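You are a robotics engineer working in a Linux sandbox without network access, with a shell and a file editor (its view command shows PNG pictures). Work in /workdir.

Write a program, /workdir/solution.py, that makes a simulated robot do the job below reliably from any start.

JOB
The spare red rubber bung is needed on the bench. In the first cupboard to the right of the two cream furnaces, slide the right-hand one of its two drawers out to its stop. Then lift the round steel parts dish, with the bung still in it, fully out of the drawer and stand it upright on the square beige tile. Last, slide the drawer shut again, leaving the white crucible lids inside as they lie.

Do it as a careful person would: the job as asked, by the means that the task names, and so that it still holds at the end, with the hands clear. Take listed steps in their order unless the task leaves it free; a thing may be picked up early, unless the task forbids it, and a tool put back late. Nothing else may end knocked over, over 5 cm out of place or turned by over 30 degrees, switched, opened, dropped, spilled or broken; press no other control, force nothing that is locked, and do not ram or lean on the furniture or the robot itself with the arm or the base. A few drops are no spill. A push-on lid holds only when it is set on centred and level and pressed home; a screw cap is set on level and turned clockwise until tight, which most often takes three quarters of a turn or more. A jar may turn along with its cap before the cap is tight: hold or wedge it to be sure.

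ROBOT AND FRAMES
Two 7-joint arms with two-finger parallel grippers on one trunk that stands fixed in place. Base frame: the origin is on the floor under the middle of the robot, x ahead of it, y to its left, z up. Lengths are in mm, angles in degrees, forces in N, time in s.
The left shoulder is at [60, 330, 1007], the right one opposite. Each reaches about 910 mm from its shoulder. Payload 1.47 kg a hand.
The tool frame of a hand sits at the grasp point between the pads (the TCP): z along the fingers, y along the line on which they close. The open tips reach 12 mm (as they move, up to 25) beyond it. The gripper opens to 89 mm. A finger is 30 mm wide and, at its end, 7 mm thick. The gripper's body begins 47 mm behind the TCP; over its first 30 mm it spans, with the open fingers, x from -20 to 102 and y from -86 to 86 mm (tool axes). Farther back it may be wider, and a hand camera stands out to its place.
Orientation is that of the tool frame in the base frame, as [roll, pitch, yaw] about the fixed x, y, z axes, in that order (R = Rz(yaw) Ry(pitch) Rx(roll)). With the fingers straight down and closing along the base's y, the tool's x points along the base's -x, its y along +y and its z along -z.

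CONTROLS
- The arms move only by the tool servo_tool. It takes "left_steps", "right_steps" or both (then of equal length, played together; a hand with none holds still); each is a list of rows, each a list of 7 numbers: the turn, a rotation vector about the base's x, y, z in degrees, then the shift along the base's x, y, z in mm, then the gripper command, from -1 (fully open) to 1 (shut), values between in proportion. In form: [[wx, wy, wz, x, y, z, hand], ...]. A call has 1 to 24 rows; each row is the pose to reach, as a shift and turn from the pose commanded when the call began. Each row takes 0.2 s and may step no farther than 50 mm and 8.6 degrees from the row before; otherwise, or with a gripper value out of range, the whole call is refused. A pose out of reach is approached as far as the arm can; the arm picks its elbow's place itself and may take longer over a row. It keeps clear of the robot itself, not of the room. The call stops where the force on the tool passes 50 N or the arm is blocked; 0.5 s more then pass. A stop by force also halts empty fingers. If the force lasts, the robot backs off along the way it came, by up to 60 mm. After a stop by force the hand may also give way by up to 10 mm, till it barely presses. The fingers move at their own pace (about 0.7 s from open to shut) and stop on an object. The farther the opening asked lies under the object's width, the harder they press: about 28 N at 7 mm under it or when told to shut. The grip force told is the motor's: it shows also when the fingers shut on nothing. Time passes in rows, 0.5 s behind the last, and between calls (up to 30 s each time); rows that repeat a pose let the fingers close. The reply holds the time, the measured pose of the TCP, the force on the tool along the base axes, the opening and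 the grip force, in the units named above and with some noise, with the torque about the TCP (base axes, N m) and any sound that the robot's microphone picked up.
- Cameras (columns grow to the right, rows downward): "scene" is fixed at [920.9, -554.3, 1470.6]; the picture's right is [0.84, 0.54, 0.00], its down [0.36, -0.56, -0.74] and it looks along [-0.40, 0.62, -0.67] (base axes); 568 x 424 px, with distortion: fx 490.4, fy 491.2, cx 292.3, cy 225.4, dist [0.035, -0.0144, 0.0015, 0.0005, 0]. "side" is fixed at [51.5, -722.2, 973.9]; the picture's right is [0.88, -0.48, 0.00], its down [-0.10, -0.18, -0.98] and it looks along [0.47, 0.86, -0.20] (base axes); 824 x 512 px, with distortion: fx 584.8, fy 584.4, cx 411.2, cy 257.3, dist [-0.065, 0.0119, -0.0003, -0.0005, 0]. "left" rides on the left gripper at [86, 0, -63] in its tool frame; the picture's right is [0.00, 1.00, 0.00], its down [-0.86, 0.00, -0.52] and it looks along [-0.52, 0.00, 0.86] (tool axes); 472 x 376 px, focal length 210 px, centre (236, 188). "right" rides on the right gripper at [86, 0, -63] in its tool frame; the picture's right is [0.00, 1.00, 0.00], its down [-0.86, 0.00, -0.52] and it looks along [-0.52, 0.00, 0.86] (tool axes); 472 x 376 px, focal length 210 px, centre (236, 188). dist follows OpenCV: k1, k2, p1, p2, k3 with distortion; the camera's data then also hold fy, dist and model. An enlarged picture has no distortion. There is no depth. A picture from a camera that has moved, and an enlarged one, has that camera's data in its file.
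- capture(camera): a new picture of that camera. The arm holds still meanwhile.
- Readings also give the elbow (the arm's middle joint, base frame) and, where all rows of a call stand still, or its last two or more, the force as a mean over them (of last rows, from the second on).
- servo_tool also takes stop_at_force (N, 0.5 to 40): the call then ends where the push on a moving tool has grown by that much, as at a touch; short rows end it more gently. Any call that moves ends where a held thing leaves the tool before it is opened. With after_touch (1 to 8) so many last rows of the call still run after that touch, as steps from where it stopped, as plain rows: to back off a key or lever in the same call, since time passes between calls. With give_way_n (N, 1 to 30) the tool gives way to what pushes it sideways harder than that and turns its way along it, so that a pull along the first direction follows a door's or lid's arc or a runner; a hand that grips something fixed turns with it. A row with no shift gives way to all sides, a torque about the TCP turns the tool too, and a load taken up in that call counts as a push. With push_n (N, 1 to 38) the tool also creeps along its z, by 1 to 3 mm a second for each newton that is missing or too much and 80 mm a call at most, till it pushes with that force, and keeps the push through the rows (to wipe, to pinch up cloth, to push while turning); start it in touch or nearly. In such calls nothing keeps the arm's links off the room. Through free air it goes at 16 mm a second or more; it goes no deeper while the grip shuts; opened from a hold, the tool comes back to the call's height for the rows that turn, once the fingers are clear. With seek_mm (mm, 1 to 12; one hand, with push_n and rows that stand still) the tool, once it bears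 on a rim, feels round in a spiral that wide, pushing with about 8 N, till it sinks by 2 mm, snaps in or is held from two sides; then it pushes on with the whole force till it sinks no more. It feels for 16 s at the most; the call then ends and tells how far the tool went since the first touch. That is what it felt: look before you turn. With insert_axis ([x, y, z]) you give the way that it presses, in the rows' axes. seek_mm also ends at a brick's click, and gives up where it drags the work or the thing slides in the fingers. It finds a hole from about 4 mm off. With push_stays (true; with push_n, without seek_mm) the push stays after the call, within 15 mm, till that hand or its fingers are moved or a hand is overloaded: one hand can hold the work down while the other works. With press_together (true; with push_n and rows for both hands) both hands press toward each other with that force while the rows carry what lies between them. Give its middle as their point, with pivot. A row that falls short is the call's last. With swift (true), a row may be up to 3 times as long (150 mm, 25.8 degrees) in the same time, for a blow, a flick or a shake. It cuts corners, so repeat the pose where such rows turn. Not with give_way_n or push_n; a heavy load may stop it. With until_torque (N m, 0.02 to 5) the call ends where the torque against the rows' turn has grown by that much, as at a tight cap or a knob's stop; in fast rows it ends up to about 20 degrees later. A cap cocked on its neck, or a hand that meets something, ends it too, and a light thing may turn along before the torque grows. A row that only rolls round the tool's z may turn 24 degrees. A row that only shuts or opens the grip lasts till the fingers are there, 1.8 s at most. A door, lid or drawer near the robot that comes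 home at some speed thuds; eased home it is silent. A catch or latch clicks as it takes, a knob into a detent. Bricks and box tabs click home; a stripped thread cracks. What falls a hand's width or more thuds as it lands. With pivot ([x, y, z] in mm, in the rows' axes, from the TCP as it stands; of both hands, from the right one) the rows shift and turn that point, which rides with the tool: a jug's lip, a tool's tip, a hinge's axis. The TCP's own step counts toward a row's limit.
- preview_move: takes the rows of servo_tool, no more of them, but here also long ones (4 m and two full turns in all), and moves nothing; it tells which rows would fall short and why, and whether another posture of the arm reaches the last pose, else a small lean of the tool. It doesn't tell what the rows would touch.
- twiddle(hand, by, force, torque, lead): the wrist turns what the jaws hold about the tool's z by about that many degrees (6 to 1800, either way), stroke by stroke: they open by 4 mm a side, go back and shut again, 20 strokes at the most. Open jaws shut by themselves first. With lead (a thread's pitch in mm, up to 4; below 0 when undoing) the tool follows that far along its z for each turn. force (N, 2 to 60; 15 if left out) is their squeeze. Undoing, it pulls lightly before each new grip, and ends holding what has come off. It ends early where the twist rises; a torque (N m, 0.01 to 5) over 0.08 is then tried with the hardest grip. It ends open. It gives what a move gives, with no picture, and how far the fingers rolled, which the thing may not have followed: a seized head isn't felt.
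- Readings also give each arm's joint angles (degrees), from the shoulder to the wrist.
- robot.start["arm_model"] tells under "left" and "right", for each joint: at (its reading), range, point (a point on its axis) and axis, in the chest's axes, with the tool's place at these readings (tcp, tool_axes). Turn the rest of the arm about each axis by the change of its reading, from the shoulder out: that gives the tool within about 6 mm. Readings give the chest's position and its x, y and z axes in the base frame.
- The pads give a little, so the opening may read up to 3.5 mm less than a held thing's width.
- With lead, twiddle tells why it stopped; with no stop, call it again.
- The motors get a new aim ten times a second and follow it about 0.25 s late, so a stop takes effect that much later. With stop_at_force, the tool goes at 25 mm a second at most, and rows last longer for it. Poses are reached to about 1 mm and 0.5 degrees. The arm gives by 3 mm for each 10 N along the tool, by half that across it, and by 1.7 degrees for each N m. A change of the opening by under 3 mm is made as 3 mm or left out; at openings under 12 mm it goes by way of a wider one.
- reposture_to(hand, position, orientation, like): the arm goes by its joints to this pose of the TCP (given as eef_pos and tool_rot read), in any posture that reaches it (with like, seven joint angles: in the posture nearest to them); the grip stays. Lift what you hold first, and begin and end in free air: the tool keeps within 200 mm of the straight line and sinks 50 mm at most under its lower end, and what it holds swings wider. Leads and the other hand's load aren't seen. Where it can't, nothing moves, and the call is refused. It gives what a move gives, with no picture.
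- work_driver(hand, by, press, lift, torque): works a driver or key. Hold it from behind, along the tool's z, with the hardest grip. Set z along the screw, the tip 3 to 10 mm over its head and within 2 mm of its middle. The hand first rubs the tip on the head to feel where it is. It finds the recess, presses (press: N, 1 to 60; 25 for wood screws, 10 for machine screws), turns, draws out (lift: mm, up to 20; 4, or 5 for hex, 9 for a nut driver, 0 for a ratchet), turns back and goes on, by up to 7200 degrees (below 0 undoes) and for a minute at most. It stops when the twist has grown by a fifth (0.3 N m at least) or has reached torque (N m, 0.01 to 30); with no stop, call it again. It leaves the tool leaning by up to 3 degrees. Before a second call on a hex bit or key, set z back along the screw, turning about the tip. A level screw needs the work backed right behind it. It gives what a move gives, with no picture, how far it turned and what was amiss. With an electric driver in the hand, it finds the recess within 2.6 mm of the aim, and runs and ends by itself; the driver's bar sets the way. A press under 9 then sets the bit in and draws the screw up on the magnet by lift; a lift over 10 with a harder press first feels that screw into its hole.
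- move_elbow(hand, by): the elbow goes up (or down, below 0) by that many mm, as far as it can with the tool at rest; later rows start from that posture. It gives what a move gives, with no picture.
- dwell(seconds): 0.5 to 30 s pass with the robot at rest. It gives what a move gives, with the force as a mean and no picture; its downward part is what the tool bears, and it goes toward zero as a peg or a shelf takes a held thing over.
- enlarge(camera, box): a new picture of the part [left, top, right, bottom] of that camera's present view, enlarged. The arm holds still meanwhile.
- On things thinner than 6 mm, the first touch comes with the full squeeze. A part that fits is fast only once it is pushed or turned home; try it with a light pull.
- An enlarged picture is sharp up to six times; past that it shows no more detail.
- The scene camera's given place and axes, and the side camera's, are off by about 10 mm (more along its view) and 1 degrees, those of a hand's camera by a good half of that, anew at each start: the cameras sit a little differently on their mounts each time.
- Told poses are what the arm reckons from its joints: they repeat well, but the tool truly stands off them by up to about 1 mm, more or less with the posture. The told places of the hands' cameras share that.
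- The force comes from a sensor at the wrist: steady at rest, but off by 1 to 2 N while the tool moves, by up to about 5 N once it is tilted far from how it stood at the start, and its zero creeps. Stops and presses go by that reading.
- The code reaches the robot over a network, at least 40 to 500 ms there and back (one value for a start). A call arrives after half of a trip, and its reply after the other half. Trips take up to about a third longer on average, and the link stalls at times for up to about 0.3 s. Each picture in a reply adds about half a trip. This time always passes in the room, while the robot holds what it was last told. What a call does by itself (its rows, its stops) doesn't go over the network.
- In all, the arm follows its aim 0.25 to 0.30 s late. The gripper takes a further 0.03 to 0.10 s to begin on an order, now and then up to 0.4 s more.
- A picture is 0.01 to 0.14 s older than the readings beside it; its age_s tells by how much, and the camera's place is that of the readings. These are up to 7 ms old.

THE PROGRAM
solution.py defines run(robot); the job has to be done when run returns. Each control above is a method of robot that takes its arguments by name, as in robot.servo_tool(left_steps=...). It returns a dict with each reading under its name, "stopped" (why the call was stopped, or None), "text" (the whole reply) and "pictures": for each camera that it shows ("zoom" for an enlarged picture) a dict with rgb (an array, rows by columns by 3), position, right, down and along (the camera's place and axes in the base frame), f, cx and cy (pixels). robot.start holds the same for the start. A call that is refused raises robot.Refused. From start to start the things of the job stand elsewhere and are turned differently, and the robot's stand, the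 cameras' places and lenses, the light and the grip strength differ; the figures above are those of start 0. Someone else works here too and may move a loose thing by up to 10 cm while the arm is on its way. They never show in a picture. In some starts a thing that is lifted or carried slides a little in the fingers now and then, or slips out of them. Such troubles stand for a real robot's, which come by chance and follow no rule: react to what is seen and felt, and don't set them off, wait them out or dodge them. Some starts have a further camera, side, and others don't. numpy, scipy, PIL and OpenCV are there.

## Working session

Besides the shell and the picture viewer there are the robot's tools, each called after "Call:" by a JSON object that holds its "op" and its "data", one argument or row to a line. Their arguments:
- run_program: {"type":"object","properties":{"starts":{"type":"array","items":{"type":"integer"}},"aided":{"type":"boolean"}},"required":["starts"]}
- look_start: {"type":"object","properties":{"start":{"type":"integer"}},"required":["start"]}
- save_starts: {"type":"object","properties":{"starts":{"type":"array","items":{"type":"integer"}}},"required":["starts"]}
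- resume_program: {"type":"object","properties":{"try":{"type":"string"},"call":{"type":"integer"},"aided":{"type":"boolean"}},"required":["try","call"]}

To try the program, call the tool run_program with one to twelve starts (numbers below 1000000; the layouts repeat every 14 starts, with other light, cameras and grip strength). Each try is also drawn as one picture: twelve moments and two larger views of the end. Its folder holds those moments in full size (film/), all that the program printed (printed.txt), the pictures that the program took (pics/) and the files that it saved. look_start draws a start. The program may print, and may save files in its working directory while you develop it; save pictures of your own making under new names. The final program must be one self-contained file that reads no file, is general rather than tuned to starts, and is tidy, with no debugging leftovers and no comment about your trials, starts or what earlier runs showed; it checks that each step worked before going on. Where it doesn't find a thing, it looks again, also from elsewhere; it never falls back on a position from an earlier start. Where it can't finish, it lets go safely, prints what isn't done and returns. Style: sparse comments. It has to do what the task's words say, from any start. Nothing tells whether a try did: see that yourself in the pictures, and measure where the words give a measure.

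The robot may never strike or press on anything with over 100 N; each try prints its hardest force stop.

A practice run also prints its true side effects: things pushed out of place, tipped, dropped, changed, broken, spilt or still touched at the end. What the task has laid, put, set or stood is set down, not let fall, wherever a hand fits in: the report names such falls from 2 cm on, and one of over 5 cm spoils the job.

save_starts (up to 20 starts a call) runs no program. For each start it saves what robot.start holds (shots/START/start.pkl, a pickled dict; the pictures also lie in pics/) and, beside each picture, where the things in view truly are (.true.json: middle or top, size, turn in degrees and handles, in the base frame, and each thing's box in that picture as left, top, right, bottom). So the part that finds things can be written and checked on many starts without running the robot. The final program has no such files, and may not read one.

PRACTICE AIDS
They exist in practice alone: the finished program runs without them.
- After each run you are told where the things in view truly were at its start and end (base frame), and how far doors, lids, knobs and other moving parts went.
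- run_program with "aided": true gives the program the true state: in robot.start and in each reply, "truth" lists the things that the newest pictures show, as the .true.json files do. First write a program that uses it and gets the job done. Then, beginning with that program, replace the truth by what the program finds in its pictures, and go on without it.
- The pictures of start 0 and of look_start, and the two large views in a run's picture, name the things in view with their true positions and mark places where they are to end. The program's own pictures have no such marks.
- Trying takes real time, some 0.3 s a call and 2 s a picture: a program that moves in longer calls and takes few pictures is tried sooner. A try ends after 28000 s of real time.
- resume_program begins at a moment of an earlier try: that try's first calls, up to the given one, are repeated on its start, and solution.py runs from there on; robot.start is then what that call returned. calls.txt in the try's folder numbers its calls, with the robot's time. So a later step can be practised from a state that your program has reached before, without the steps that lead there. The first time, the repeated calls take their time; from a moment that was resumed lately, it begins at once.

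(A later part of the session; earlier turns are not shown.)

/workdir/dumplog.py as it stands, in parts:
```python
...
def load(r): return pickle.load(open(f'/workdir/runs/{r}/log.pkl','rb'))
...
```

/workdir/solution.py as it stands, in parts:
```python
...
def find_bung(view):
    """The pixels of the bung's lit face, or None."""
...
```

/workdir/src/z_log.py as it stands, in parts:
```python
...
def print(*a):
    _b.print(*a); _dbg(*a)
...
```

Call:
{"op": "run_program", "data": {
  "starts": [300,301,302,303,304,305,306,307,308,309,310,311]
}}

```text
start 300: the program ran to its end; ended at 162 s after 72 calls; force stops 0; side effects: none; picture: runs/013_start300/film.png
truly, at the start (base frame, mm): right furnace right drawer middle [629.0, -608.0, 576.0], slid to 0.0 (shut 0.0, open 360.0); cooling tile middle [685.0, -544.0, 794.0], turned -63.0 degrees
truly, at the end (base frame, mm): right furnace right drawer middle [629.0, -608.0, 576.0], slid to 0.0 (shut 0.0, open 360.0); steel weighing dish middle [687.0, -548.0, 817.0], turned -167.0 degrees; cooling tile middle [685.0, -544.0, 794.0], turned -63.0 degrees
truly, parts that move: right furnace right drawer slides from 0 (shut) to 360 (open) mm: 0 at the start, 0 to 360 on the way, 0 at the end; right furnace cupboard right door turns from 0 (shut) to 105 (open) degrees: 0 at the start, 0 to 0 on the way, 0 at the end; right furnace left drawer slides from 0 (shut) to 360 (open) mm: 0 at the start, 0 to 0 on the way, 0 at the end
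The dish stands on the tile with the bung in it, and the drawer is shut.

start 301: the program ran to its end; ended at 149 s after 70 calls; force stops 0; side effects: none; picture: runs/013_start301/film.png
truly, at the start (base frame, mm): right furnace right drawer middle [785.0, 169.0, 576.0], slid to 0.0 (shut 0.0, open 360.0); cooling tile middle [885.0, 369.0, 794.0], turned 72.0 degrees; right furnace latch middle [236.0, 545.0, 1066.0], turned to -0.0 degrees (shut 0.0, open 120.0)
truly, at the end (base frame, mm): right furnace right drawer middle [785.0, 169.0, 576.0], slid to 0.0 (shut 0.0, open 360.0); steel weighing dish middle [887.0, 368.0, 817.0], turned 121.0 degrees; cooling tile middle [885.0, 369.0, 794.0], turned 72.0 degrees; right furnace latch middle [236.0, 545.0, 1066.0], turned to -0.0 degrees (shut 0.0, open 120.0); spare thermocouple middle [616.0, 622.0, 792.0], turned 35.0 degrees; right furnace door middle [133.0, 710.0, 1073.0], turned to 0.0 degrees (shut 0.0, open 110.0)
truly, parts that move: right furnace right drawer slides from 0 (shut) to 360 (open) mm: 0 at the start, 0 to 360 on the way, 0 at the end; right furnace latch turns from 0 (shut) to 120 (open) degrees: -0 at the start, -0 to -0 on the way, -0 at the end; right furnace cupboard right door turns from 0 (shut) to 105 (open) degrees: 0 at the start, 0 to 0 on the way, 0 at the end; right furnace left drawer slides from 0 (shut) to 360 (open) mm: 0 at the start, 0 to 0 on the way, 0 at the end; right furnace door turns from 0 (shut) to 110 (open) degrees: 0 at the start, 0 to 0 on the way, 0 at the end
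The dish stands on the tile with the bung in it, and the drawer is shut.

start 302: the program ran to its end; ended at 166 s after 75 calls; force stops 0; side effects: none; picture: runs/013_start302/film.png
truly, at the start (base frame, mm): right furnace right drawer middle [785.0, 169.0, 576.0], slid to 0.0 (shut 0.0, open 360.0); cooling tile middle [875.0, 286.0, 794.0], turned -101.0 degrees; right furnace latch middle [236.0, 545.0, 1066.0], turned to -0.0 degrees (shut 0.0, open 120.0)
truly, at the end (base frame, mm): right furnace right drawer middle [785.0, 169.0, 576.0], slid to -0.0 (shut 0.0, open 360.0); steel weighing dish middle [877.0, 292.0, 817.0], turned 118.0 degrees; cooling tile middle [875.0, 286.0, 794.0], turned -101.0 degrees; right furnace latch middle [236.0, 545.0, 1066.0], turned to -0.0 degrees (shut 0.0, open 120.0); spare thermocouple middle [616.0, 622.0, 792.0], turned 35.0 degrees; right furnace door middle [133.0, 710.0, 1073.0], turned to 0.0 degrees (shut 0.0, open 110.0); right furnace controller power switch middle [296.0, 670.0, 1367.0], turned to 24.0 degrees (shut 0.0, open 24.0)
truly, parts that move: right furnace right drawer slides from 0 (shut) to 360 (open) mm: 0 at the start, 0 to 360 on the way, -0 at the end; right furnace latch turns from 0 (shut) to 120 (open) degrees: -0 at the start, -0 to -0 on the way, -0 at the end; right furnace cupboard right door turns from 0 (shut) to 105 (open) degrees: 0 at the start, 0 to 0 on the way, 0 at the end; right furnace left drawer slides from 0 (shut) to 360 (open) mm: 0 at the start, 0 to 0 on the way, 0 at the end; right furnace door turns from 0 (shut) to 110 (open) degrees: 0 at the start, 0 to 0 on the way, 0 at the end; right furnace controller power switch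 turns from 0 (shut) to 24 (open) degrees: 24 at the start, 24 to 24 on the way, 24 at the end
The dish stands on the tile with the bung in it, and the drawer is shut.

start 303: the program ran to its end; ended at 158 s after 70 calls; force stops 0; side effects: none; picture: runs/013_start303/film.png
truly, at the start (base frame, mm): right furnace right drawer middle [785.0, 169.0, 576.0], slid to 0.0 (shut 0.0, open 360.0); cooling tile middle [775.0, 334.0, 794.0], turned 58.0 degrees; right furnace latch middle [236.0, 545.0, 1066.0], turned to -0.0 degrees (shut 0.0, open 120.0)
truly, at the end (base frame, mm): right furnace right drawer middle [785.0, 169.0, 576.0], slid to -0.0 (shut 0.0, open 360.0); steel weighing dish middle [777.0, 337.0, 817.0], turned 120.0 degrees; cooling tile middle [775.0, 334.0, 794.0], turned 58.0 degrees; right furnace latch middle [236.0, 545.0, 1066.0], turned to -0.0 degrees (shut 0.0, open 120.0); spare thermocouple middle [616.0, 622.0, 792.0], turned 35.0 degrees; right furnace door middle [133.0, 710.0, 1073.0], turned to 0.0 degrees (shut 0.0, open 110.0)
truly, parts that move: right furnace right drawer slides from 0 (shut) to 360 (open) mm: 0 at the start, 0 to 360 on the way, -0 at the end; right furnace latch turns from 0 (shut) to 120 (open) degrees: -0 at the start, -0 to -0 on the way, -0 at the end; right furnace cupboard right door turns from 0 (shut) to 105 (open) degrees: 0 at the start, 0 to 0 on the way, 0 at the end; right furnace left drawer slides from 0 (shut) to 360 (open) mm: 0 at the start, 0 to 0 on the way, 0 at the end; right furnace door turns from 0 (shut) to 110 (open) degrees: 0 at the start, 0 to 0 on the way, 0 at the end
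The dish stands on the tile with the bung in it, and the drawer is shut.

start 304: the program ran to its end; ended at 175 s after 73 calls; force stops 0; side effects: none; picture: runs/013_start304/film.png
truly, at the start (base frame, mm): right furnace right drawer middle [715.0, 240.0, 576.0], slid to 0.0 (shut 0.0, open 360.0); cooling tile middle [701.0, 450.0, 794.0], turned -170.0 degrees
truly, at the end (base frame, mm): right furnace right drawer middle [715.0, 240.0, 576.0], slid to -0.0 (shut 0.0, open 360.0); steel weighing dish middle [702.0, 453.0, 817.0], turned 131.0 degrees; cooling tile middle [701.0, 450.0, 794.0], turned -170.0 degrees; right furnace latch middle [165.0, 615.0, 1066.0], turned to -0.0 degrees (shut 0.0, open 120.0); spare thermocouple middle [545.0, 693.0, 792.0], turned 35.0 degrees; right furnace door middle [63.0, 780.0, 1073.0], turned to 0.0 degrees (shut 0.0, open 110.0); right furnace controller power switch middle [225.0, 741.0, 1367.0], turned to 24.0 degrees (shut 0.0, open 24.0); rubber bung middle [704.0, 451.0, 817.0], turned 127.0 degrees
truly, parts that move: right furnace right drawer slides from 0 (shut) to 360 (open) mm: 0 at the start, 0 to 360 on the way, -0 at the end; right furnace latch turns from 0 (shut) to 120 (open) degrees: -0 at the start, -0 to -0 on the way, -0 at the end; right furnace cupboard right door turns from 0 (shut) to 105 (open) degrees: 0 at the start, 0 to 0 on the way, 0 at the end; right furnace left drawer slides from 0 (shut) to 360 (open) mm: 0 at the start, 0 to 0 on the way, 0 at the end; right furnace door turns from 0 (shut) to 110 (open) degrees: 0 at the start, 0 to 0 on the way, 0 at the end; right furnace controller power switch turns from 0 (shut) to 24 (open) degrees: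 24 at the start, 24 to 24 on the way, 24 at the end
The dish stands on the tile with the bung in it, and the drawer is shut.

start 305: the program ran to its end; ended at 145 s after 70 calls; force stops 0; side effects: none; picture: runs/013_start305/film.png
truly, at the start (base frame, mm): right furnace right drawer middle [825.0, 14.0, 576.0], slid to 0.0 (shut 0.0, open 360.0); cooling tile middle [890.0, 148.0, 794.0], turned -25.0 degrees
truly, at the end (base frame, mm): right furnace right drawer middle [825.0, 14.0, 576.0], slid to -0.0 (shut 0.0, open 360.0); steel weighing dish middle [894.0, 149.0, 817.0], turned 101.0 degrees; cooling tile middle [890.0, 148.0, 794.0], turned -25.0 degrees
truly, parts that move: right furnace right drawer slides from 0 (shut) to 360 (open) mm: 0 at the start, 0 to 360 on the way, -0 at the end; right furnace cupboard right door turns from 0 (shut) to 105 (open) degrees: 0 at the start, 0 to 0 on the way, 0 at the end; right furnace left drawer slides from 0 (shut) to 360 (open) mm: 0 at the start, 0 to 0 on the way, 0 at the end
The dish stands on the tile with the bung in it, and the drawer is shut.

start 306: the program ran to its end; ended at 161 s after 70 calls; force stops 0; side effects: none; picture: runs/013_start306/film.png
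truly, at the start (base frame, mm): right furnace right drawer middle [775.0, 64.0, 576.0], slid to 0.0 (shut 0.0, open 360.0); cooling tile middle [739.0, 183.0, 794.0], turned -67.0 degrees
truly, at the end (base frame, mm): right furnace right drawer middle [775.0, 64.0, 576.0], slid to 0.0 (shut 0.0, open 360.0); steel weighing dish middle [741.0, 186.0, 817.0], turned 99.0 degrees; cooling tile middle [739.0, 183.0, 794.0], turned -67.0 degrees
truly, parts that move: right furnace right drawer slides from 0 (shut) to 360 (open) mm: 0 at the start, 0 to 360 on the way, 0 at the end; right furnace cupboard right door turns from 0 (shut) to 105 (open) degrees: 0 at the start, 0 to 0 on the way, 0 at the end; right furnace left drawer slides from 0 (shut) to 360 (open) mm: 0 at the start, 0 to 0 on the way, 0 at the end
The dish stands on the tile with the bung in it, and the drawer is shut.

start 307: the program ran to its end; ended at 161 s after 72 calls; force stops 0; side effects: none; picture: runs/013_start307/film.png
truly, at the start (base frame, mm): right furnace right drawer middle [875.0, 64.0, 576.0], slid to 0.0 (shut 0.0, open 360.0); cooling tile middle [909.0, 185.0, 794.0], turned 36.0 degrees
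truly, at the end (base frame, mm): right furnace right drawer middle [875.0, 64.0, 576.0], slid to 0.0 (shut 0.0, open 360.0); steel weighing dish middle [912.0, 185.0, 817.0], turned 107.0 degrees; cooling tile middle [909.0, 185.0, 794.0], turned 36.0 degrees
truly, parts that move: right furnace right drawer slides from 0 (shut) to 360 (open) mm: 0 at the start, 0 to 360 on the way, 0 at the end; right furnace cupboard right door turns from 0 (shut) to 105 (open) degrees: 0 at the start, 0 to 0 on the way, 0 at the end; right furnace left drawer slides from 0 (shut) to 360 (open) mm: 0 at the start, 0 to 0 on the way, 0 at the end
The dish stands on the tile with the bung in it, and the drawer is shut.

start 308: the program ran to its end; ended at 154 s after 72 calls; force stops 0; side effects: none; picture: runs/013_start308/film.png
truly, at the start (base frame, mm): right furnace right drawer middle [785.0, 169.0, 576.0], slid to 0.0 (shut 0.0, open 360.0); cooling tile middle [810.0, 414.0, 794.0], turned 13.0 degrees; right furnace latch middle [236.0, 545.0, 1066.0], turned to -0.0 degrees (shut 0.0, open 120.0); spare thermocouple middle [616.0, 622.0, 792.0], turned 35.0 degrees
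truly, at the end (base frame, mm): right furnace right drawer middle [785.0, 169.0, 576.0], slid to -0.0 (shut 0.0, open 360.0); steel weighing dish middle [813.0, 418.0, 817.0], turned 123.0 degrees; cooling tile middle [810.0, 414.0, 794.0], turned 13.0 degrees; right furnace latch middle [236.0, 545.0, 1066.0], turned to -0.0 degrees (shut 0.0, open 120.0); spare thermocouple middle [616.0, 622.0, 792.0], turned 35.0 degrees; right furnace door middle [133.0, 710.0, 1073.0], turned to 0.0 degrees (shut 0.0, open 110.0)
truly, parts that move: right furnace right drawer slides from 0 (shut) to 360 (open) mm: 0 at the start, 0 to 360 on the way, -0 at the end; right furnace latch turns from 0 (shut) to 120 (open) degrees: -0 at the start, -0 to -0 on the way, -0 at the end; right furnace cupboard right door turns from 0 (shut) to 105 (open) degrees: 0 at the start, 0 to 0 on the way, 0 at the end; right furnace left drawer slides from 0 (shut) to 360 (open) mm: 0 at the start, 0 to 0 on the way, 0 at the end; right furnace door turns from 0 (shut) to 110 (open) degrees: 0 at the start, 0 to 0 on the way, 0 at the end
The dish stands on the tile with the bung in it, and the drawer is shut.

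start 309: the program ran to its end; ended at 149 s after 70 calls; force stops 0; side effects: none; picture: runs/013_start309/film.png
truly, at the start (base frame, mm): right furnace right drawer middle [785.0, 169.0, 576.0], slid to 0.0 (shut 0.0, open 360.0); cooling tile middle [937.0, 295.0, 794.0], turned 14.0 degrees; right furnace latch middle [236.0, 545.0, 1066.0], turned to -0.0 degrees (shut 0.0, open 120.0)
truly, at the end (base frame, mm): right furnace right drawer middle [785.0, 169.0, 576.0], slid to -0.0 (shut 0.0, open 360.0); steel weighing dish middle [942.0, 292.0, 817.0], turned 127.0 degrees; cooling tile middle [937.0, 295.0, 794.0], turned 14.0 degrees; spare thermocouple middle [616.0, 622.0, 792.0], turned 35.0 degrees; right furnace door middle [133.0, 710.0, 1073.0], turned to 0.0 degrees (shut 0.0, open 110.0)
truly, parts that move: right furnace right drawer slides from 0 (shut) to 360 (open) mm: 0 at the start, 0 to 360 on the way, -0 at the end; right furnace latch turns from 0 (shut) to 120 (open) degrees: -0 at the start, -0 to -0 on the way, -0 at the end; right furnace cupboard right door turns from 0 (shut) to 105 (open) degrees: 0 at the start, 0 to 0 on the way, 0 at the end; right furnace left drawer slides from 0 (shut) to 360 (open) mm: 0 at the start, 0 to 0 on the way, 0 at the end; right furnace door turns from 0 (shut) to 110 (open) degrees: 0 at the start, 0 to 0 on the way, 0 at the end
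The dish stands on the tile with the bung in it, and the drawer is shut.

start 310: the program ran to its end; ended at 175 s after 70 calls; force stops 0; side effects: none; picture: runs/013_start310/film.png
truly, at the start (base frame, mm): right furnace right drawer middle [785.0, 169.0, 576.0], slid to 0.0 (shut 0.0, open 360.0); cooling tile middle [866.0, 369.0, 794.0], turned 114.0 degrees; right furnace latch middle [236.0, 545.0, 1066.0], turned to -0.0 degrees (shut 0.0, open 120.0)
truly, at the end (base frame, mm): right furnace right drawer middle [785.0, 169.0, 576.0], slid to 0.0 (shut 0.0, open 360.0); steel weighing dish middle [871.0, 373.0, 817.0], turned 123.0 degrees; cooling tile middle [866.0, 369.0, 794.0], turned 114.0 degrees; right furnace latch middle [236.0, 545.0, 1066.0], turned to -0.0 degrees (shut 0.0, open 120.0); spare thermocouple middle [616.0, 622.0, 792.0], turned 35.0 degrees; right furnace door middle [133.0, 710.0, 1073.0], turned to 0.0 degrees (shut 0.0, open 110.0)
truly, parts that move: right furnace right drawer slides from 0 (shut) to 360 (open) mm: 0 at the start, 0 to 360 on the way, 0 at the end; right furnace latch turns from 0 (shut) to 120 (open) degrees: -0 at the start, -0 to -0 on the way, -0 at the end; right furnace cupboard right door turns from 0 (shut) to 105 (open) degrees: 0 at the start, 0 to 0 on the way, 0 at the end; right furnace left drawer slides from 0 (shut) to 360 (open) mm: 0 at the start, 0 to 0 on the way, 0 at the end; right furnace door turns from 0 (shut) to 110 (open) degrees: 0 at the start, 0 to 0 on the way, 0 at the end
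The dish stands on the tile with the bung in it, and the drawer is shut.

start 311: the program ran to its end; ended at 156 s after 71 calls; force stops 0; side effects: none; picture: runs/013_start311/film.png
truly, at the start (base frame, mm): right furnace right drawer middle [609.0, 629.0, 576.0], slid to 0.0 (shut 0.0, open 360.0); cooling tile middle [614.0, 768.0, 794.0], turned -111.0 degrees
truly, at the end (base frame, mm): right furnace right drawer middle [609.0, 629.0, 576.0], slid to 0.0 (shut 0.0, open 360.0); steel weighing dish middle [617.0, 769.0, 817.0], turned -96.0 degrees; cooling tile middle [614.0, 768.0, 794.0], turned -111.0 degrees; right furnace latch middle [59.0, 1004.0, 1066.0], turned to -0.0 degrees (shut 0.0, open 120.0)
truly, parts that move: right furnace right drawer slides from 0 (shut) to 360 (open) mm: 0 at the start, 0 to 360 on the way, 0 at the end; right furnace cupboard right door turns from 0 (shut) to 105 (open) degrees: 0 at the start, 0 to 0 on the way, 0 at the end; right furnace left drawer slides from 0 (shut) to 360 (open) mm: 0 at the start, 0 to 0 on the way, 0 at the end; right furnace latch turns from 0 (shut) to 120 (open) degrees: -0 at the start, -0 to -0 on the way, -0 at the end
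The dish stands on the tile with the bung in it, and the drawer is shut.
```

View /workdir/runs/013_start300/film.png

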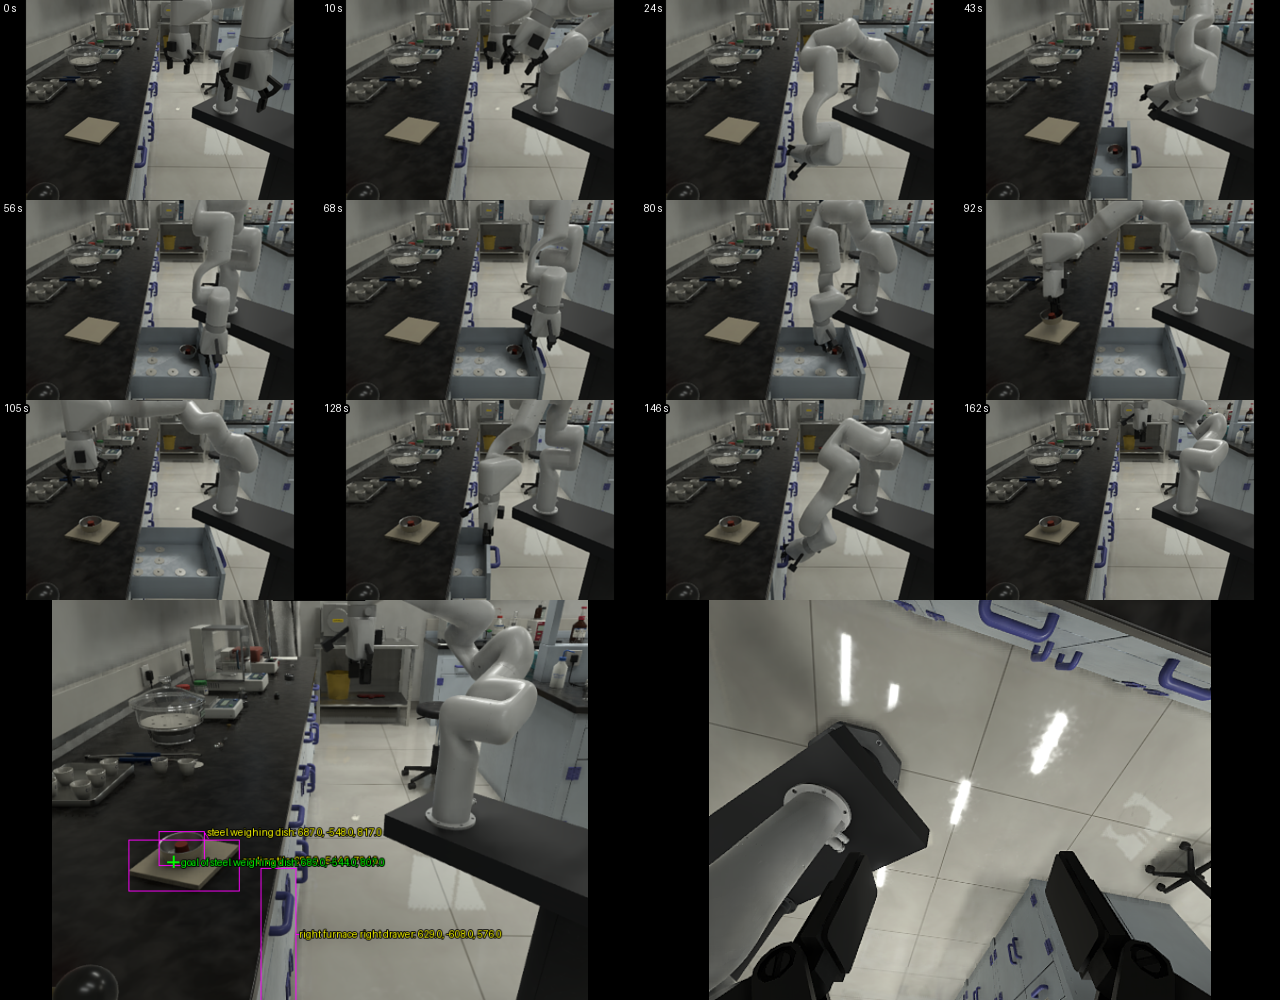

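```bash
cd /workdir && ls runs/013_start300 runs/013_start300/pics runs/013_start300/film && cat runs/013_start300/calls.txt | cut -c1-170 | tail -40
```

```text
runs/013_start300:
calls.txt
film
film.png
pics
printed.txt
solution.py

runs/013_start300/film:
00_0s.png
01_10s.png
02_24s.png
03_43s.png
04_56s.png
05_68s.png
06_80s.png
07_92s.png
08_105s.png
09_128s.png
10_146s.png
11_162s.png

runs/013_start300/pics:
000_left.json
000_left.png
000_right.json
000_right.png
000_scene.json
000_scene.png
000_side.json
000_side.png
002_left.json
002_left.png
004_left.json
004_left.png
014_right.json
014_right.png
042_right.json
042_right.png
047_right.json
047_right.png
057_right.json
057_right.png
066_right.json
066_right.png
080_right.json
080_right.png
093_right.json
093_right.png
33 75.7 s servo_tool
34 78.2 s servo_tool
35 78.4 s capture
36 79.5 s servo_tool
37 82.1 s servo_tool
38 83.5 s servo_tool
39 84.8 s servo_tool
40 87.8 s servo_tool
41 91.9 s servo_tool
42 92.1 s capture
43 93.5 s servo_tool
44 97.9 s servo_tool
45 99.0 s servo_tool
46 100.8 s servo_tool
47 102.0 s servo_tool
48 104.8 s servo_tool
49 105.0 s capture
50 110.7 s servo_tool
51 112.7 s servo_tool
52 114.8 s servo_tool
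53 116.2 s servo_tool
54 121.2 s servo_tool
55 123.0 s servo_tool
56 124.7 s servo_tool
57 128.2 s servo_tool
58 131.6 s servo_tool
59 133.4 s servo_tool
60 133.7 s capture
61 135.0 s servo_tool
62 137.6 s servo_tool
63 138.7 s servo_tool
64 142.3 s servo_tool
65 145.7 s servo_tool
66 149.0 s servo_tool
67 150.8 s servo_tool
68 152.2 s servo_tool
69 154.1 s servo_tool
70 154.3 s capture
71 157.9 s servo_tool
72 161.4 s servo_tool
```

```bash
cd /workdir && cat > mosaic.py <<'E'
import sys,glob,json,numpy as np,cv2
sys.path.insert(0,'.')
import solution as S
run=sys.argv[1]
tiles=[]
for d in sorted(glob.glob(f'runs/{run}_start*')):
    best=None
    for p in sorted(glob.glob(d+'/pics/*_left.png')+glob.glob(d+'/pics/*_right.png')):
        im=cv2.imread(p)
        px=S.find_bung(dict(rgb=im[...,::-1].copy()))
        j=json.load(open(p[:-4]+'.json'))
        pos=j.get('position') or j.get('pos')
        if px is not None and pos[2]>900 and int(p.split('/')[-1][:3])>50: best=(p,im,px.mean(0))
    if best is None: print('none',d); continue
    p,im,c=best
    im=cv2.copyMakeBorder(im,100,100,100,100,cv2.BORDER_CONSTANT)
    x,y=int(c[0])+100,int(c[1])+100
    t=cv2.resize(im[y-90:y+90,x-90:x+90],(300,300),interpolation=cv2.INTER_CUBIC)
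    cv2.putText(t,d.split('start')[1]+' '+p.split('/')[-1][:3],(4,16),0,0.5,(0,255,255),1)
    tiles.append(t)
while len(tiles)%4: tiles.append(np.zeros_like(tiles[0]))
cv2.imwrite(f'mosaic_{run}.png',np.vstack([np.hstack(tiles[i:i+4]) for i in range(0,len(tiles),4)]))
E
python3 mosaic.py 013
```

```text
(no output)
```

View /workdir/mosaic_013.png

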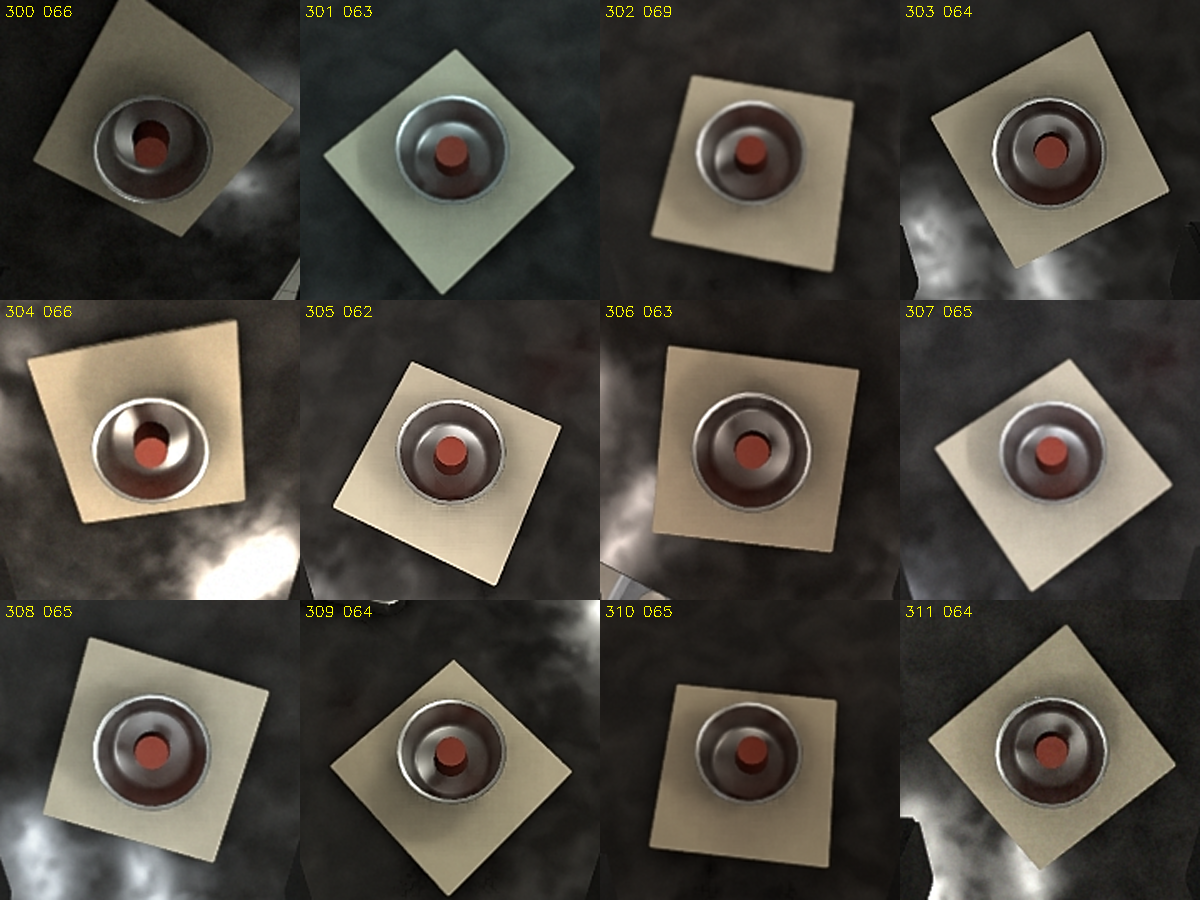

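Call:
{"op": "run_program", "data": {
  "starts": [312,313,4314,5315,6316,7317,18318,29319,130320,241321,352322,963323]
}}

```text
start 312: the program ran to its end; ended at 168 s after 70 calls; force stops 0; side effects: none; picture: runs/014_start312/film.png
truly, at the start (base frame, mm): right furnace right drawer middle [785.0, 169.0, 576.0], slid to 0.0 (shut 0.0, open 360.0); cooling tile middle [919.0, 337.0, 794.0], turned 40.0 degrees; right furnace latch middle [236.0, 545.0, 1066.0], turned to -0.0 degrees (shut 0.0, open 120.0)
truly, at the end (base frame, mm): right furnace right drawer middle [785.0, 169.0, 576.0], slid to 0.0 (shut 0.0, open 360.0); steel weighing dish middle [921.0, 334.0, 817.0], turned 100.0 degrees; cooling tile middle [919.0, 337.0, 794.0], turned 40.0 degrees; right furnace latch middle [236.0, 545.0, 1066.0], turned to -0.0 degrees (shut 0.0, open 120.0); spare thermocouple middle [616.0, 622.0, 792.0], turned 35.0 degrees; right furnace door middle [133.0, 710.0, 1073.0], turned to 0.0 degrees (shut 0.0, open 110.0); right furnace controller power switch middle [296.0, 670.0, 1367.0], turned to 24.0 degrees (shut 0.0, open 24.0)
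truly, parts that move: right furnace right drawer slides from 0 (shut) to 360 (open) mm: 0 at the start, 0 to 360 on the way, 0 at the end; right furnace latch turns from 0 (shut) to 120 (open) degrees: -0 at the start, -0 to -0 on the way, -0 at the end; right furnace cupboard right door turns from 0 (shut) to 105 (open) degrees: 0 at the start, 0 to 0 on the way, 0 at the end; right furnace left drawer slides from 0 (shut) to 360 (open) mm: 0 at the start, 0 to 0 on the way, 0 at the end; right furnace door turns from 0 (shut) to 110 (open) degrees: 0 at the start, 0 to 0 on the way, 0 at the end; right furnace controller power switch turns from 0 (shut) to 24 (open) degrees: 24 at the start, 24 to 24 on the way, 24 at the end
The dish stands on the tile with the bung in it, and the drawer is shut.

start 313: the program ran to its end; ended at 150 s after 73 calls; force stops 0; side effects: none; picture: runs/014_start313/film.png
truly, at the start (base frame, mm): right furnace right drawer middle [825.0, 64.0, 576.0], slid to 0.0 (shut 0.0, open 360.0); cooling tile middle [743.0, 56.0, 794.0], turned 162.0 degrees
truly, at the end (base frame, mm): right furnace right drawer middle [825.0, 64.0, 576.0], slid to -0.0 (shut 0.0, open 360.0); steel weighing dish middle [744.0, 58.0, 817.0], turned 68.0 degrees; cooling tile middle [743.0, 56.0, 794.0], turned 162.0 degrees
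truly, parts that move: right furnace right drawer slides from 0 (shut) to 360 (open) mm: 0 at the start, 0 to 360 on the way, -0 at the end; right furnace cupboard right door turns from 0 (shut) to 105 (open) degrees: 0 at the start, 0 to 0 on the way, 0 at the end; right furnace left drawer slides from 0 (shut) to 360 (open) mm: 0 at the start, 0 to 0 on the way, 0 at the end
The dish stands on the tile with the bung in it, and the drawer is shut.

start 4314: the program ran to its end; ended at 157 s after 72 calls; force stops 0; side effects: none; picture: runs/014_start4314/film.png
truly, at the start (base frame, mm): right furnace right drawer middle [785.0, 169.0, 576.0], slid to 0.0 (shut 0.0, open 360.0); cooling tile middle [866.0, 369.0, 794.0], turned 114.0 degrees
truly, at the end (base frame, mm): right furnace right drawer middle [785.0, 169.0, 576.0], slid to 0.0 (shut 0.0, open 360.0); steel weighing dish middle [867.0, 375.0, 817.0], turned 153.0 degrees; cooling tile middle [866.0, 369.0, 794.0], turned 114.0 degrees; spare thermocouple middle [616.0, 622.0, 792.0], turned 35.0 degrees; right furnace door middle [133.0, 710.0, 1073.0], turned to 0.0 degrees (shut 0.0, open 110.0)
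truly, parts that move: right furnace right drawer slides from 0 (shut) to 360 (open) mm: 0 at the start, 0 to 360 on the way, 0 at the end; right furnace cupboard right door turns from 0 (shut) to 105 (open) degrees: 0 at the start, 0 to 0 on the way, 0 at the end; right furnace left drawer slides from 0 (shut) to 360 (open) mm: 0 at the start, 0 to 0 on the way, 0 at the end; right furnace door turns from 0 (shut) to 110 (open) degrees: 0 at the start, 0 to 0 on the way, 0 at the end
The dish stands on the tile with the bung in it, and the drawer is shut.

start 5315: the program ran to its end; ended at 159 s after 71 calls; force stops 0; side effects: none; picture: runs/014_start5315/film.png
truly, at the start (base frame, mm): right furnace right drawer middle [785.0, 169.0, 576.0], slid to 0.0 (shut 0.0, open 360.0); cooling tile middle [775.0, 334.0, 794.0], turned 58.0 degrees; right furnace latch middle [236.0, 545.0, 1066.0], turned to -0.0 degrees (shut 0.0, open 120.0)
truly, at the end (base frame, mm): right furnace right drawer middle [785.0, 169.0, 576.0], slid to 0.0 (shut 0.0, open 360.0); steel weighing dish middle [777.0, 339.0, 817.0], turned 151.0 degrees; cooling tile middle [775.0, 334.0, 794.0], turned 58.0 degrees; right furnace latch middle [236.0, 545.0, 1066.0], turned to -0.0 degrees (shut 0.0, open 120.0); spare thermocouple middle [616.0, 622.0, 792.0], turned 35.0 degrees; right furnace door middle [133.0, 710.0, 1073.0], turned to 0.0 degrees (shut 0.0, open 110.0)
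truly, parts that move: right furnace right drawer slides from 0 (shut) to 360 (open) mm: 0 at the start, 0 to 360 on the way, 0 at the end; right furnace latch turns from 0 (shut) to 120 (open) degrees: -0 at the start, -0 to -0 on the way, -0 at the end; right furnace cupboard right door turns from 0 (shut) to 105 (open) degrees: 0 at the start, 0 to 0 on the way, 0 at the end; right furnace left drawer slides from 0 (shut) to 360 (open) mm: 0 at the start, 0 to 0 on the way, 0 at the end; right furnace door turns from 0 (shut) to 110 (open) degrees: 0 at the start, 0 to 0 on the way, 0 at the end
The dish stands on the tile with the bung in it, and the drawer is shut.

start 6316: the program ran to its end; ended at 146 s after 71 calls; force stops 0; side effects: none; picture: runs/014_start6316/film.png
truly, at the start (base frame, mm): right furnace right drawer middle [785.0, 169.0, 576.0], slid to 0.0 (shut 0.0, open 360.0); cooling tile middle [866.0, 369.0, 794.0], turned 114.0 degrees; spare thermocouple middle [616.0, 622.0, 792.0], turned 35.0 degrees
truly, at the end (base frame, mm): right furnace right drawer middle [785.0, 169.0, 576.0], slid to -0.0 (shut 0.0, open 360.0); steel weighing dish middle [870.0, 372.0, 817.0], turned 123.0 degrees; cooling tile middle [866.0, 369.0, 794.0], turned 114.0 degrees; right furnace latch middle [236.0, 545.0, 1066.0], turned to -0.0 degrees (shut 0.0, open 120.0); spare thermocouple middle [616.0, 622.0, 792.0], turned 35.0 degrees; right furnace door middle [133.0, 710.0, 1073.0], turned to 0.0 degrees (shut 0.0, open 110.0)
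truly, parts that move: right furnace right drawer slides from 0 (shut) to 360 (open) mm: 0 at the start, 0 to 360 on the way, -0 at the end; right furnace cupboard right door turns from 0 (shut) to 105 (open) degrees: 0 at the start, 0 to 0 on the way, 0 at the end; right furnace left drawer slides from 0 (shut) to 360 (open) mm: 0 at the start, 0 to 0 on the way, 0 at the end; right furnace latch turns from 0 (shut) to 120 (open) degrees: -0 at the start, -0 to -0 on the way, -0 at the end; right furnace door turns from 0 (shut) to 110 (open) degrees: 0 at the start, 0 to 0 on the way, 0 at the end
The dish stands on the tile with the bung in it, and the drawer is shut.

start 7317: the program ran to its end; ended at 147 s after 70 calls; force stops 0; side effects: none; picture: runs/014_start7317/film.png
truly, at the start (base frame, mm): right furnace right drawer middle [785.0, 169.0, 576.0], slid to 0.0 (shut 0.0, open 360.0); cooling tile middle [775.0, 334.0, 794.0], turned 58.0 degrees; right furnace latch middle [236.0, 545.0, 1066.0], turned to -0.0 degrees (shut 0.0, open 120.0)
truly, at the end (base frame, mm): right furnace right drawer middle [785.0, 169.0, 576.0], slid to 0.0 (shut 0.0, open 360.0); steel weighing dish middle [778.0, 341.0, 817.0], turned 147.0 degrees; cooling tile middle [775.0, 334.0, 794.0], turned 58.0 degrees; right furnace latch middle [236.0, 545.0, 1066.0], turned to -0.0 degrees (shut 0.0, open 120.0); spare thermocouple middle [616.0, 622.0, 792.0], turned 35.0 degrees; right furnace door middle [133.0, 710.0, 1073.0], turned to 0.0 degrees (shut 0.0, open 110.0)
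truly, parts that move: right furnace right drawer slides from 0 (shut) to 360 (open) mm: 0 at the start, 0 to 360 on the way, 0 at the end; right furnace latch turns from 0 (shut) to 120 (open) degrees: -0 at the start, -0 to -0 on the way, -0 at the end; right furnace cupboard right door turns from 0 (shut) to 105 (open) degrees: 0 at the start, 0 to 0 on the way, 0 at the end; right furnace left drawer slides from 0 (shut) to 360 (open) mm: 0 at the start, 0 to 0 on the way, 0 at the end; right furnace door turns from 0 (shut) to 110 (open) degrees: 0 at the start, 0 to 0 on the way, 0 at the end
The dish stands on the tile with the bung in it, and the drawer is shut.

start 18318: the program ran to its end; ended at 152 s after 72 calls; force stops 0; side effects: none; picture: runs/014_start18318/film.png
truly, at the start (base frame, mm): right furnace right drawer middle [629.0, -609.0, 576.0], slid to 0.0 (shut 0.0, open 360.0); cooling tile middle [684.0, -544.0, 794.0], turned -63.0 degrees
truly, at the end (base frame, mm): right furnace right drawer middle [629.0, -609.0, 576.0], slid to -0.0 (shut 0.0, open 360.0); steel weighing dish middle [683.0, -547.0, 817.0], turned -161.0 degrees; cooling tile middle [684.0, -544.0, 794.0], turned -63.0 degrees
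truly, parts that move: right furnace right drawer slides from 0 (shut) to 360 (open) mm: 0 at the start, 0 to 360 on the way, -0 at the end; right furnace cupboard right door turns from 0 (shut) to 105 (open) degrees: 0 at the start, 0 to 0 on the way, 0 at the end; right furnace left drawer slides from 0 (shut) to 360 (open) mm: 0 at the start, 0 to 0 on the way, 0 at the end
The dish stands on the tile with the bung in it, and the drawer is shut.

start 29319: the program ran to its end; ended at 167 s after 73 calls; force stops 0; side effects: none; picture: runs/014_start29319/film.png
truly, at the start (base frame, mm): right furnace right drawer middle [609.0, 629.0, 576.0], slid to 0.0 (shut 0.0, open 360.0); cooling tile middle [614.0, 768.0, 794.0], turned -111.0 degrees
truly, at the end (base frame, mm): right furnace right drawer middle [609.0, 629.0, 576.0], slid to 0.0 (shut 0.0, open 360.0); steel weighing dish middle [616.0, 770.0, 817.0], turned 155.0 degrees; cooling tile middle [614.0, 768.0, 794.0], turned -111.0 degrees; right furnace latch middle [59.0, 1004.0, 1066.0], turned to -0.0 degrees (shut 0.0, open 120.0)
truly, parts that move: right furnace right drawer slides from 0 (shut) to 360 (open) mm: 0 at the start, 0 to 360 on the way, 0 at the end; right furnace cupboard right door turns from 0 (shut) to 105 (open) degrees: 0 at the start, 0 to 0 on the way, 0 at the end; right furnace left drawer slides from 0 (shut) to 360 (open) mm: 0 at the start, 0 to 0 on the way, 0 at the end; right furnace latch turns from 0 (shut) to 120 (open) degrees: -0 at the start, -0 to -0 on the way, -0 at the end
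The dish stands on the tile with the bung in it, and the drawer is shut.

start 130320: the program ran to its end; ended at 167 s after 71 calls; force stops 0; side effects: none; picture: runs/014_start130320/film.png
truly, at the start (base frame, mm): right furnace right drawer middle [785.0, 169.0, 576.0], slid to 0.0 (shut 0.0, open 360.0); cooling tile middle [875.0, 286.0, 794.0], turned -101.0 degrees; right furnace latch middle [236.0, 545.0, 1066.0], turned to -0.0 degrees (shut 0.0, open 120.0)
truly, at the end (base frame, mm): right furnace right drawer middle [785.0, 169.0, 576.0], slid to -0.0 (shut 0.0, open 360.0); steel weighing dish middle [879.0, 291.0, 817.0], turned 117.0 degrees; cooling tile middle [875.0, 286.0, 794.0], turned -101.0 degrees; right furnace latch middle [236.0, 545.0, 1066.0], turned to -0.0 degrees (shut 0.0, open 120.0); spare thermocouple middle [616.0, 622.0, 792.0], turned 35.0 degrees; right furnace door middle [133.0, 710.0, 1073.0], turned to 0.0 degrees (shut 0.0, open 110.0)
truly, parts that move: right furnace right drawer slides from 0 (shut) to 360 (open) mm: 0 at the start, 0 to 360 on the way, -0 at the end; right furnace latch turns from 0 (shut) to 120 (open) degrees: -0 at the start, -0 to -0 on the way, -0 at the end; right furnace cupboard right door turns from 0 (shut) to 105 (open) degrees: 0 at the start, 0 to 0 on the way, 0 at the end; right furnace left drawer slides from 0 (shut) to 360 (open) mm: 0 at the start, 0 to 0 on the way, 0 at the end; right furnace door turns from 0 (shut) to 110 (open) degrees: 0 at the start, 0 to 0 on the way, 0 at the end
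The dish stands on the tile with the bung in it, and the drawer is shut.

start 241321: the program ran to its end; ended at 206 s after 93 calls; force stops 0; side effects: none; picture: runs/014_start241321/film.png
truly, at the start (base frame, mm): right furnace right drawer middle [609.0, 629.0, 576.0], slid to 0.0 (shut 0.0, open 360.0); cooling tile middle [614.0, 768.0, 794.0], turned -111.0 degrees
truly, at the end (base frame, mm): right furnace right drawer middle [609.0, 629.0, 576.0], slid to -0.0 (shut 0.0, open 360.0); steel weighing dish middle [614.0, 767.0, 817.0], turned -130.0 degrees; cooling tile middle [614.0, 768.0, 794.0], turned -111.0 degrees; right furnace cupboard right door middle [499.0, 528.0, 298.0], turned to 0.0 degrees (shut 0.0, open 105.0); rubber bung middle [616.0, 768.0, 817.0], turned -131.0 degrees
truly, parts that move: right furnace right drawer slides from 0 (shut) to 360 (open) mm: 0 at the start, 0 to 360 on the way, -0 at the end; right furnace cupboard right door turns from 0 (shut) to 105 (open) degrees: 0 at the start, 0 to 0 on the way, 0 at the end; right furnace left drawer slides from 0 (shut) to 360 (open) mm: 0 at the start, 0 to 0 on the way, 0 at the end
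Not done: shutting the drawer, drawing the hand back (the drawer couldn't be slid).

start 352322: the program ran to its end; ended at 173 s after 76 calls; force stops 0; side effects: none; picture: runs/014_start352322/film.png
truly, at the start (base frame, mm): right furnace right drawer middle [775.0, 64.0, 576.0], slid to 0.0 (shut 0.0, open 360.0); cooling tile middle [739.0, 183.0, 794.0], turned -67.0 degrees
truly, at the end (base frame, mm): right furnace right drawer middle [775.0, 64.0, 576.0], slid to 0.0 (shut 0.0, open 360.0); steel weighing dish middle [743.0, 185.0, 817.0], turned 68.0 degrees; cooling tile middle [739.0, 183.0, 794.0], turned -67.0 degrees
truly, parts that move: right furnace right drawer slides from 0 (shut) to 360 (open) mm: 0 at the start, 0 to 360 on the way, 0 at the end; right furnace cupboard right door turns from 0 (shut) to 105 (open) degrees: 0 at the start, 0 to 0 on the way, 0 at the end; right furnace left drawer slides from 0 (shut) to 360 (open) mm: 0 at the start, 0 to 0 on the way, 0 at the end
The dish stands on the tile with the bung in it, and the drawer is shut.

start 963323: the program ran to its end; ended at 145 s after 70 calls; force stops 0; side effects: none; picture: runs/014_start963323/film.png
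truly, at the start (base frame, mm): right furnace right drawer middle [825.0, 14.0, 576.0], slid to 0.0 (shut 0.0, open 360.0); cooling tile middle [890.0, 148.0, 794.0], turned -25.0 degrees
truly, at the end (base frame, mm): right furnace right drawer middle [825.0, 14.0, 576.0], slid to 0.0 (shut 0.0, open 360.0); steel weighing dish middle [892.0, 145.0, 817.0], turned 102.0 degrees; cooling tile middle [890.0, 148.0, 794.0], turned -25.0 degrees
truly, parts that move: right furnace right drawer slides from 0 (shut) to 360 (open) mm: 0 at the start, 0 to 360 on the way, 0 at the end; right furnace cupboard right door turns from 0 (shut) to 105 (open) degrees: 0 at the start, 0 to 0 on the way, 0 at the end; right furnace left drawer slides from 0 (shut) to 360 (open) mm: 0 at the start, 0 to 0 on the way, 0 at the end
The dish stands on the tile with the bung in it, and the drawer is shut.
```

```bash
cd /workdir && cat runs/014_start241321/calls.txt | tail -48; ls runs/014_start241321/pics
```

```text
46 114.2 s servo_tool
47 116.5 s servo_tool
48 116.8 s capture
49 122.6 s servo_tool
50 124.0 s servo_tool
51 126.3 s servo_tool
52 127.8 s servo_tool
53 132.9 s servo_tool
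54 134.4 s servo_tool
55 136.1 s servo_tool
56 139.7 s servo_tool
57 143.2 s servo_tool
58 145.1 s servo_tool
59 145.6 s capture
60 147.0 s servo_tool
61 149.7 s servo_tool
62 151.1 s servo_tool
63 154.8 s servo_tool
64 158.3 s servo_tool
65 161.6 s servo_tool
66 163.5 s servo_tool
67 164.7 s servo_tool
68 166.7 s servo_tool
69 167.0 s capture
70 169.3 s servo_tool
71 170.6 s servo_tool
72 173.2 s servo_tool
73 173.6 s capture
74 175.0 s servo_tool
75 177.7 s servo_tool
76 179.2 s servo_tool
77 180.7 s servo_tool
78 183.0 s servo_tool
79 184.3 s servo_tool
80 186.3 s servo_tool
81 186.6 s capture
82 188.9 s servo_tool
83 190.2 s servo_tool
84 192.1 s servo_tool
85 192.4 s capture
86 193.9 s servo_tool
87 196.6 s servo_tool
88 197.9 s servo_tool
89 199.3 s servo_tool
90 202.5 s servo_tool
91 203.8 s servo_tool
92 205.6 s servo_tool
93 205.9 s capture
000_left.json
000_left.png
000_right.json
000_right.png
000_scene.json
000_scene.png
000_side.json
000_side.png
004_left.json
004_left.png
006_left.json
006_left.png
012_left.json
012_left.png
040_left.json
040_left.png
046_left.json
046_left.png
055_left.json
055_left.png
064_left.json
064_left.png
078_left.json
078_left.png
090_left.json
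090_left.png
095_left.json
095_left.png
104_left.json
104_left.png
109_left.json
109_left.png
118_left.json
118_left.png
```

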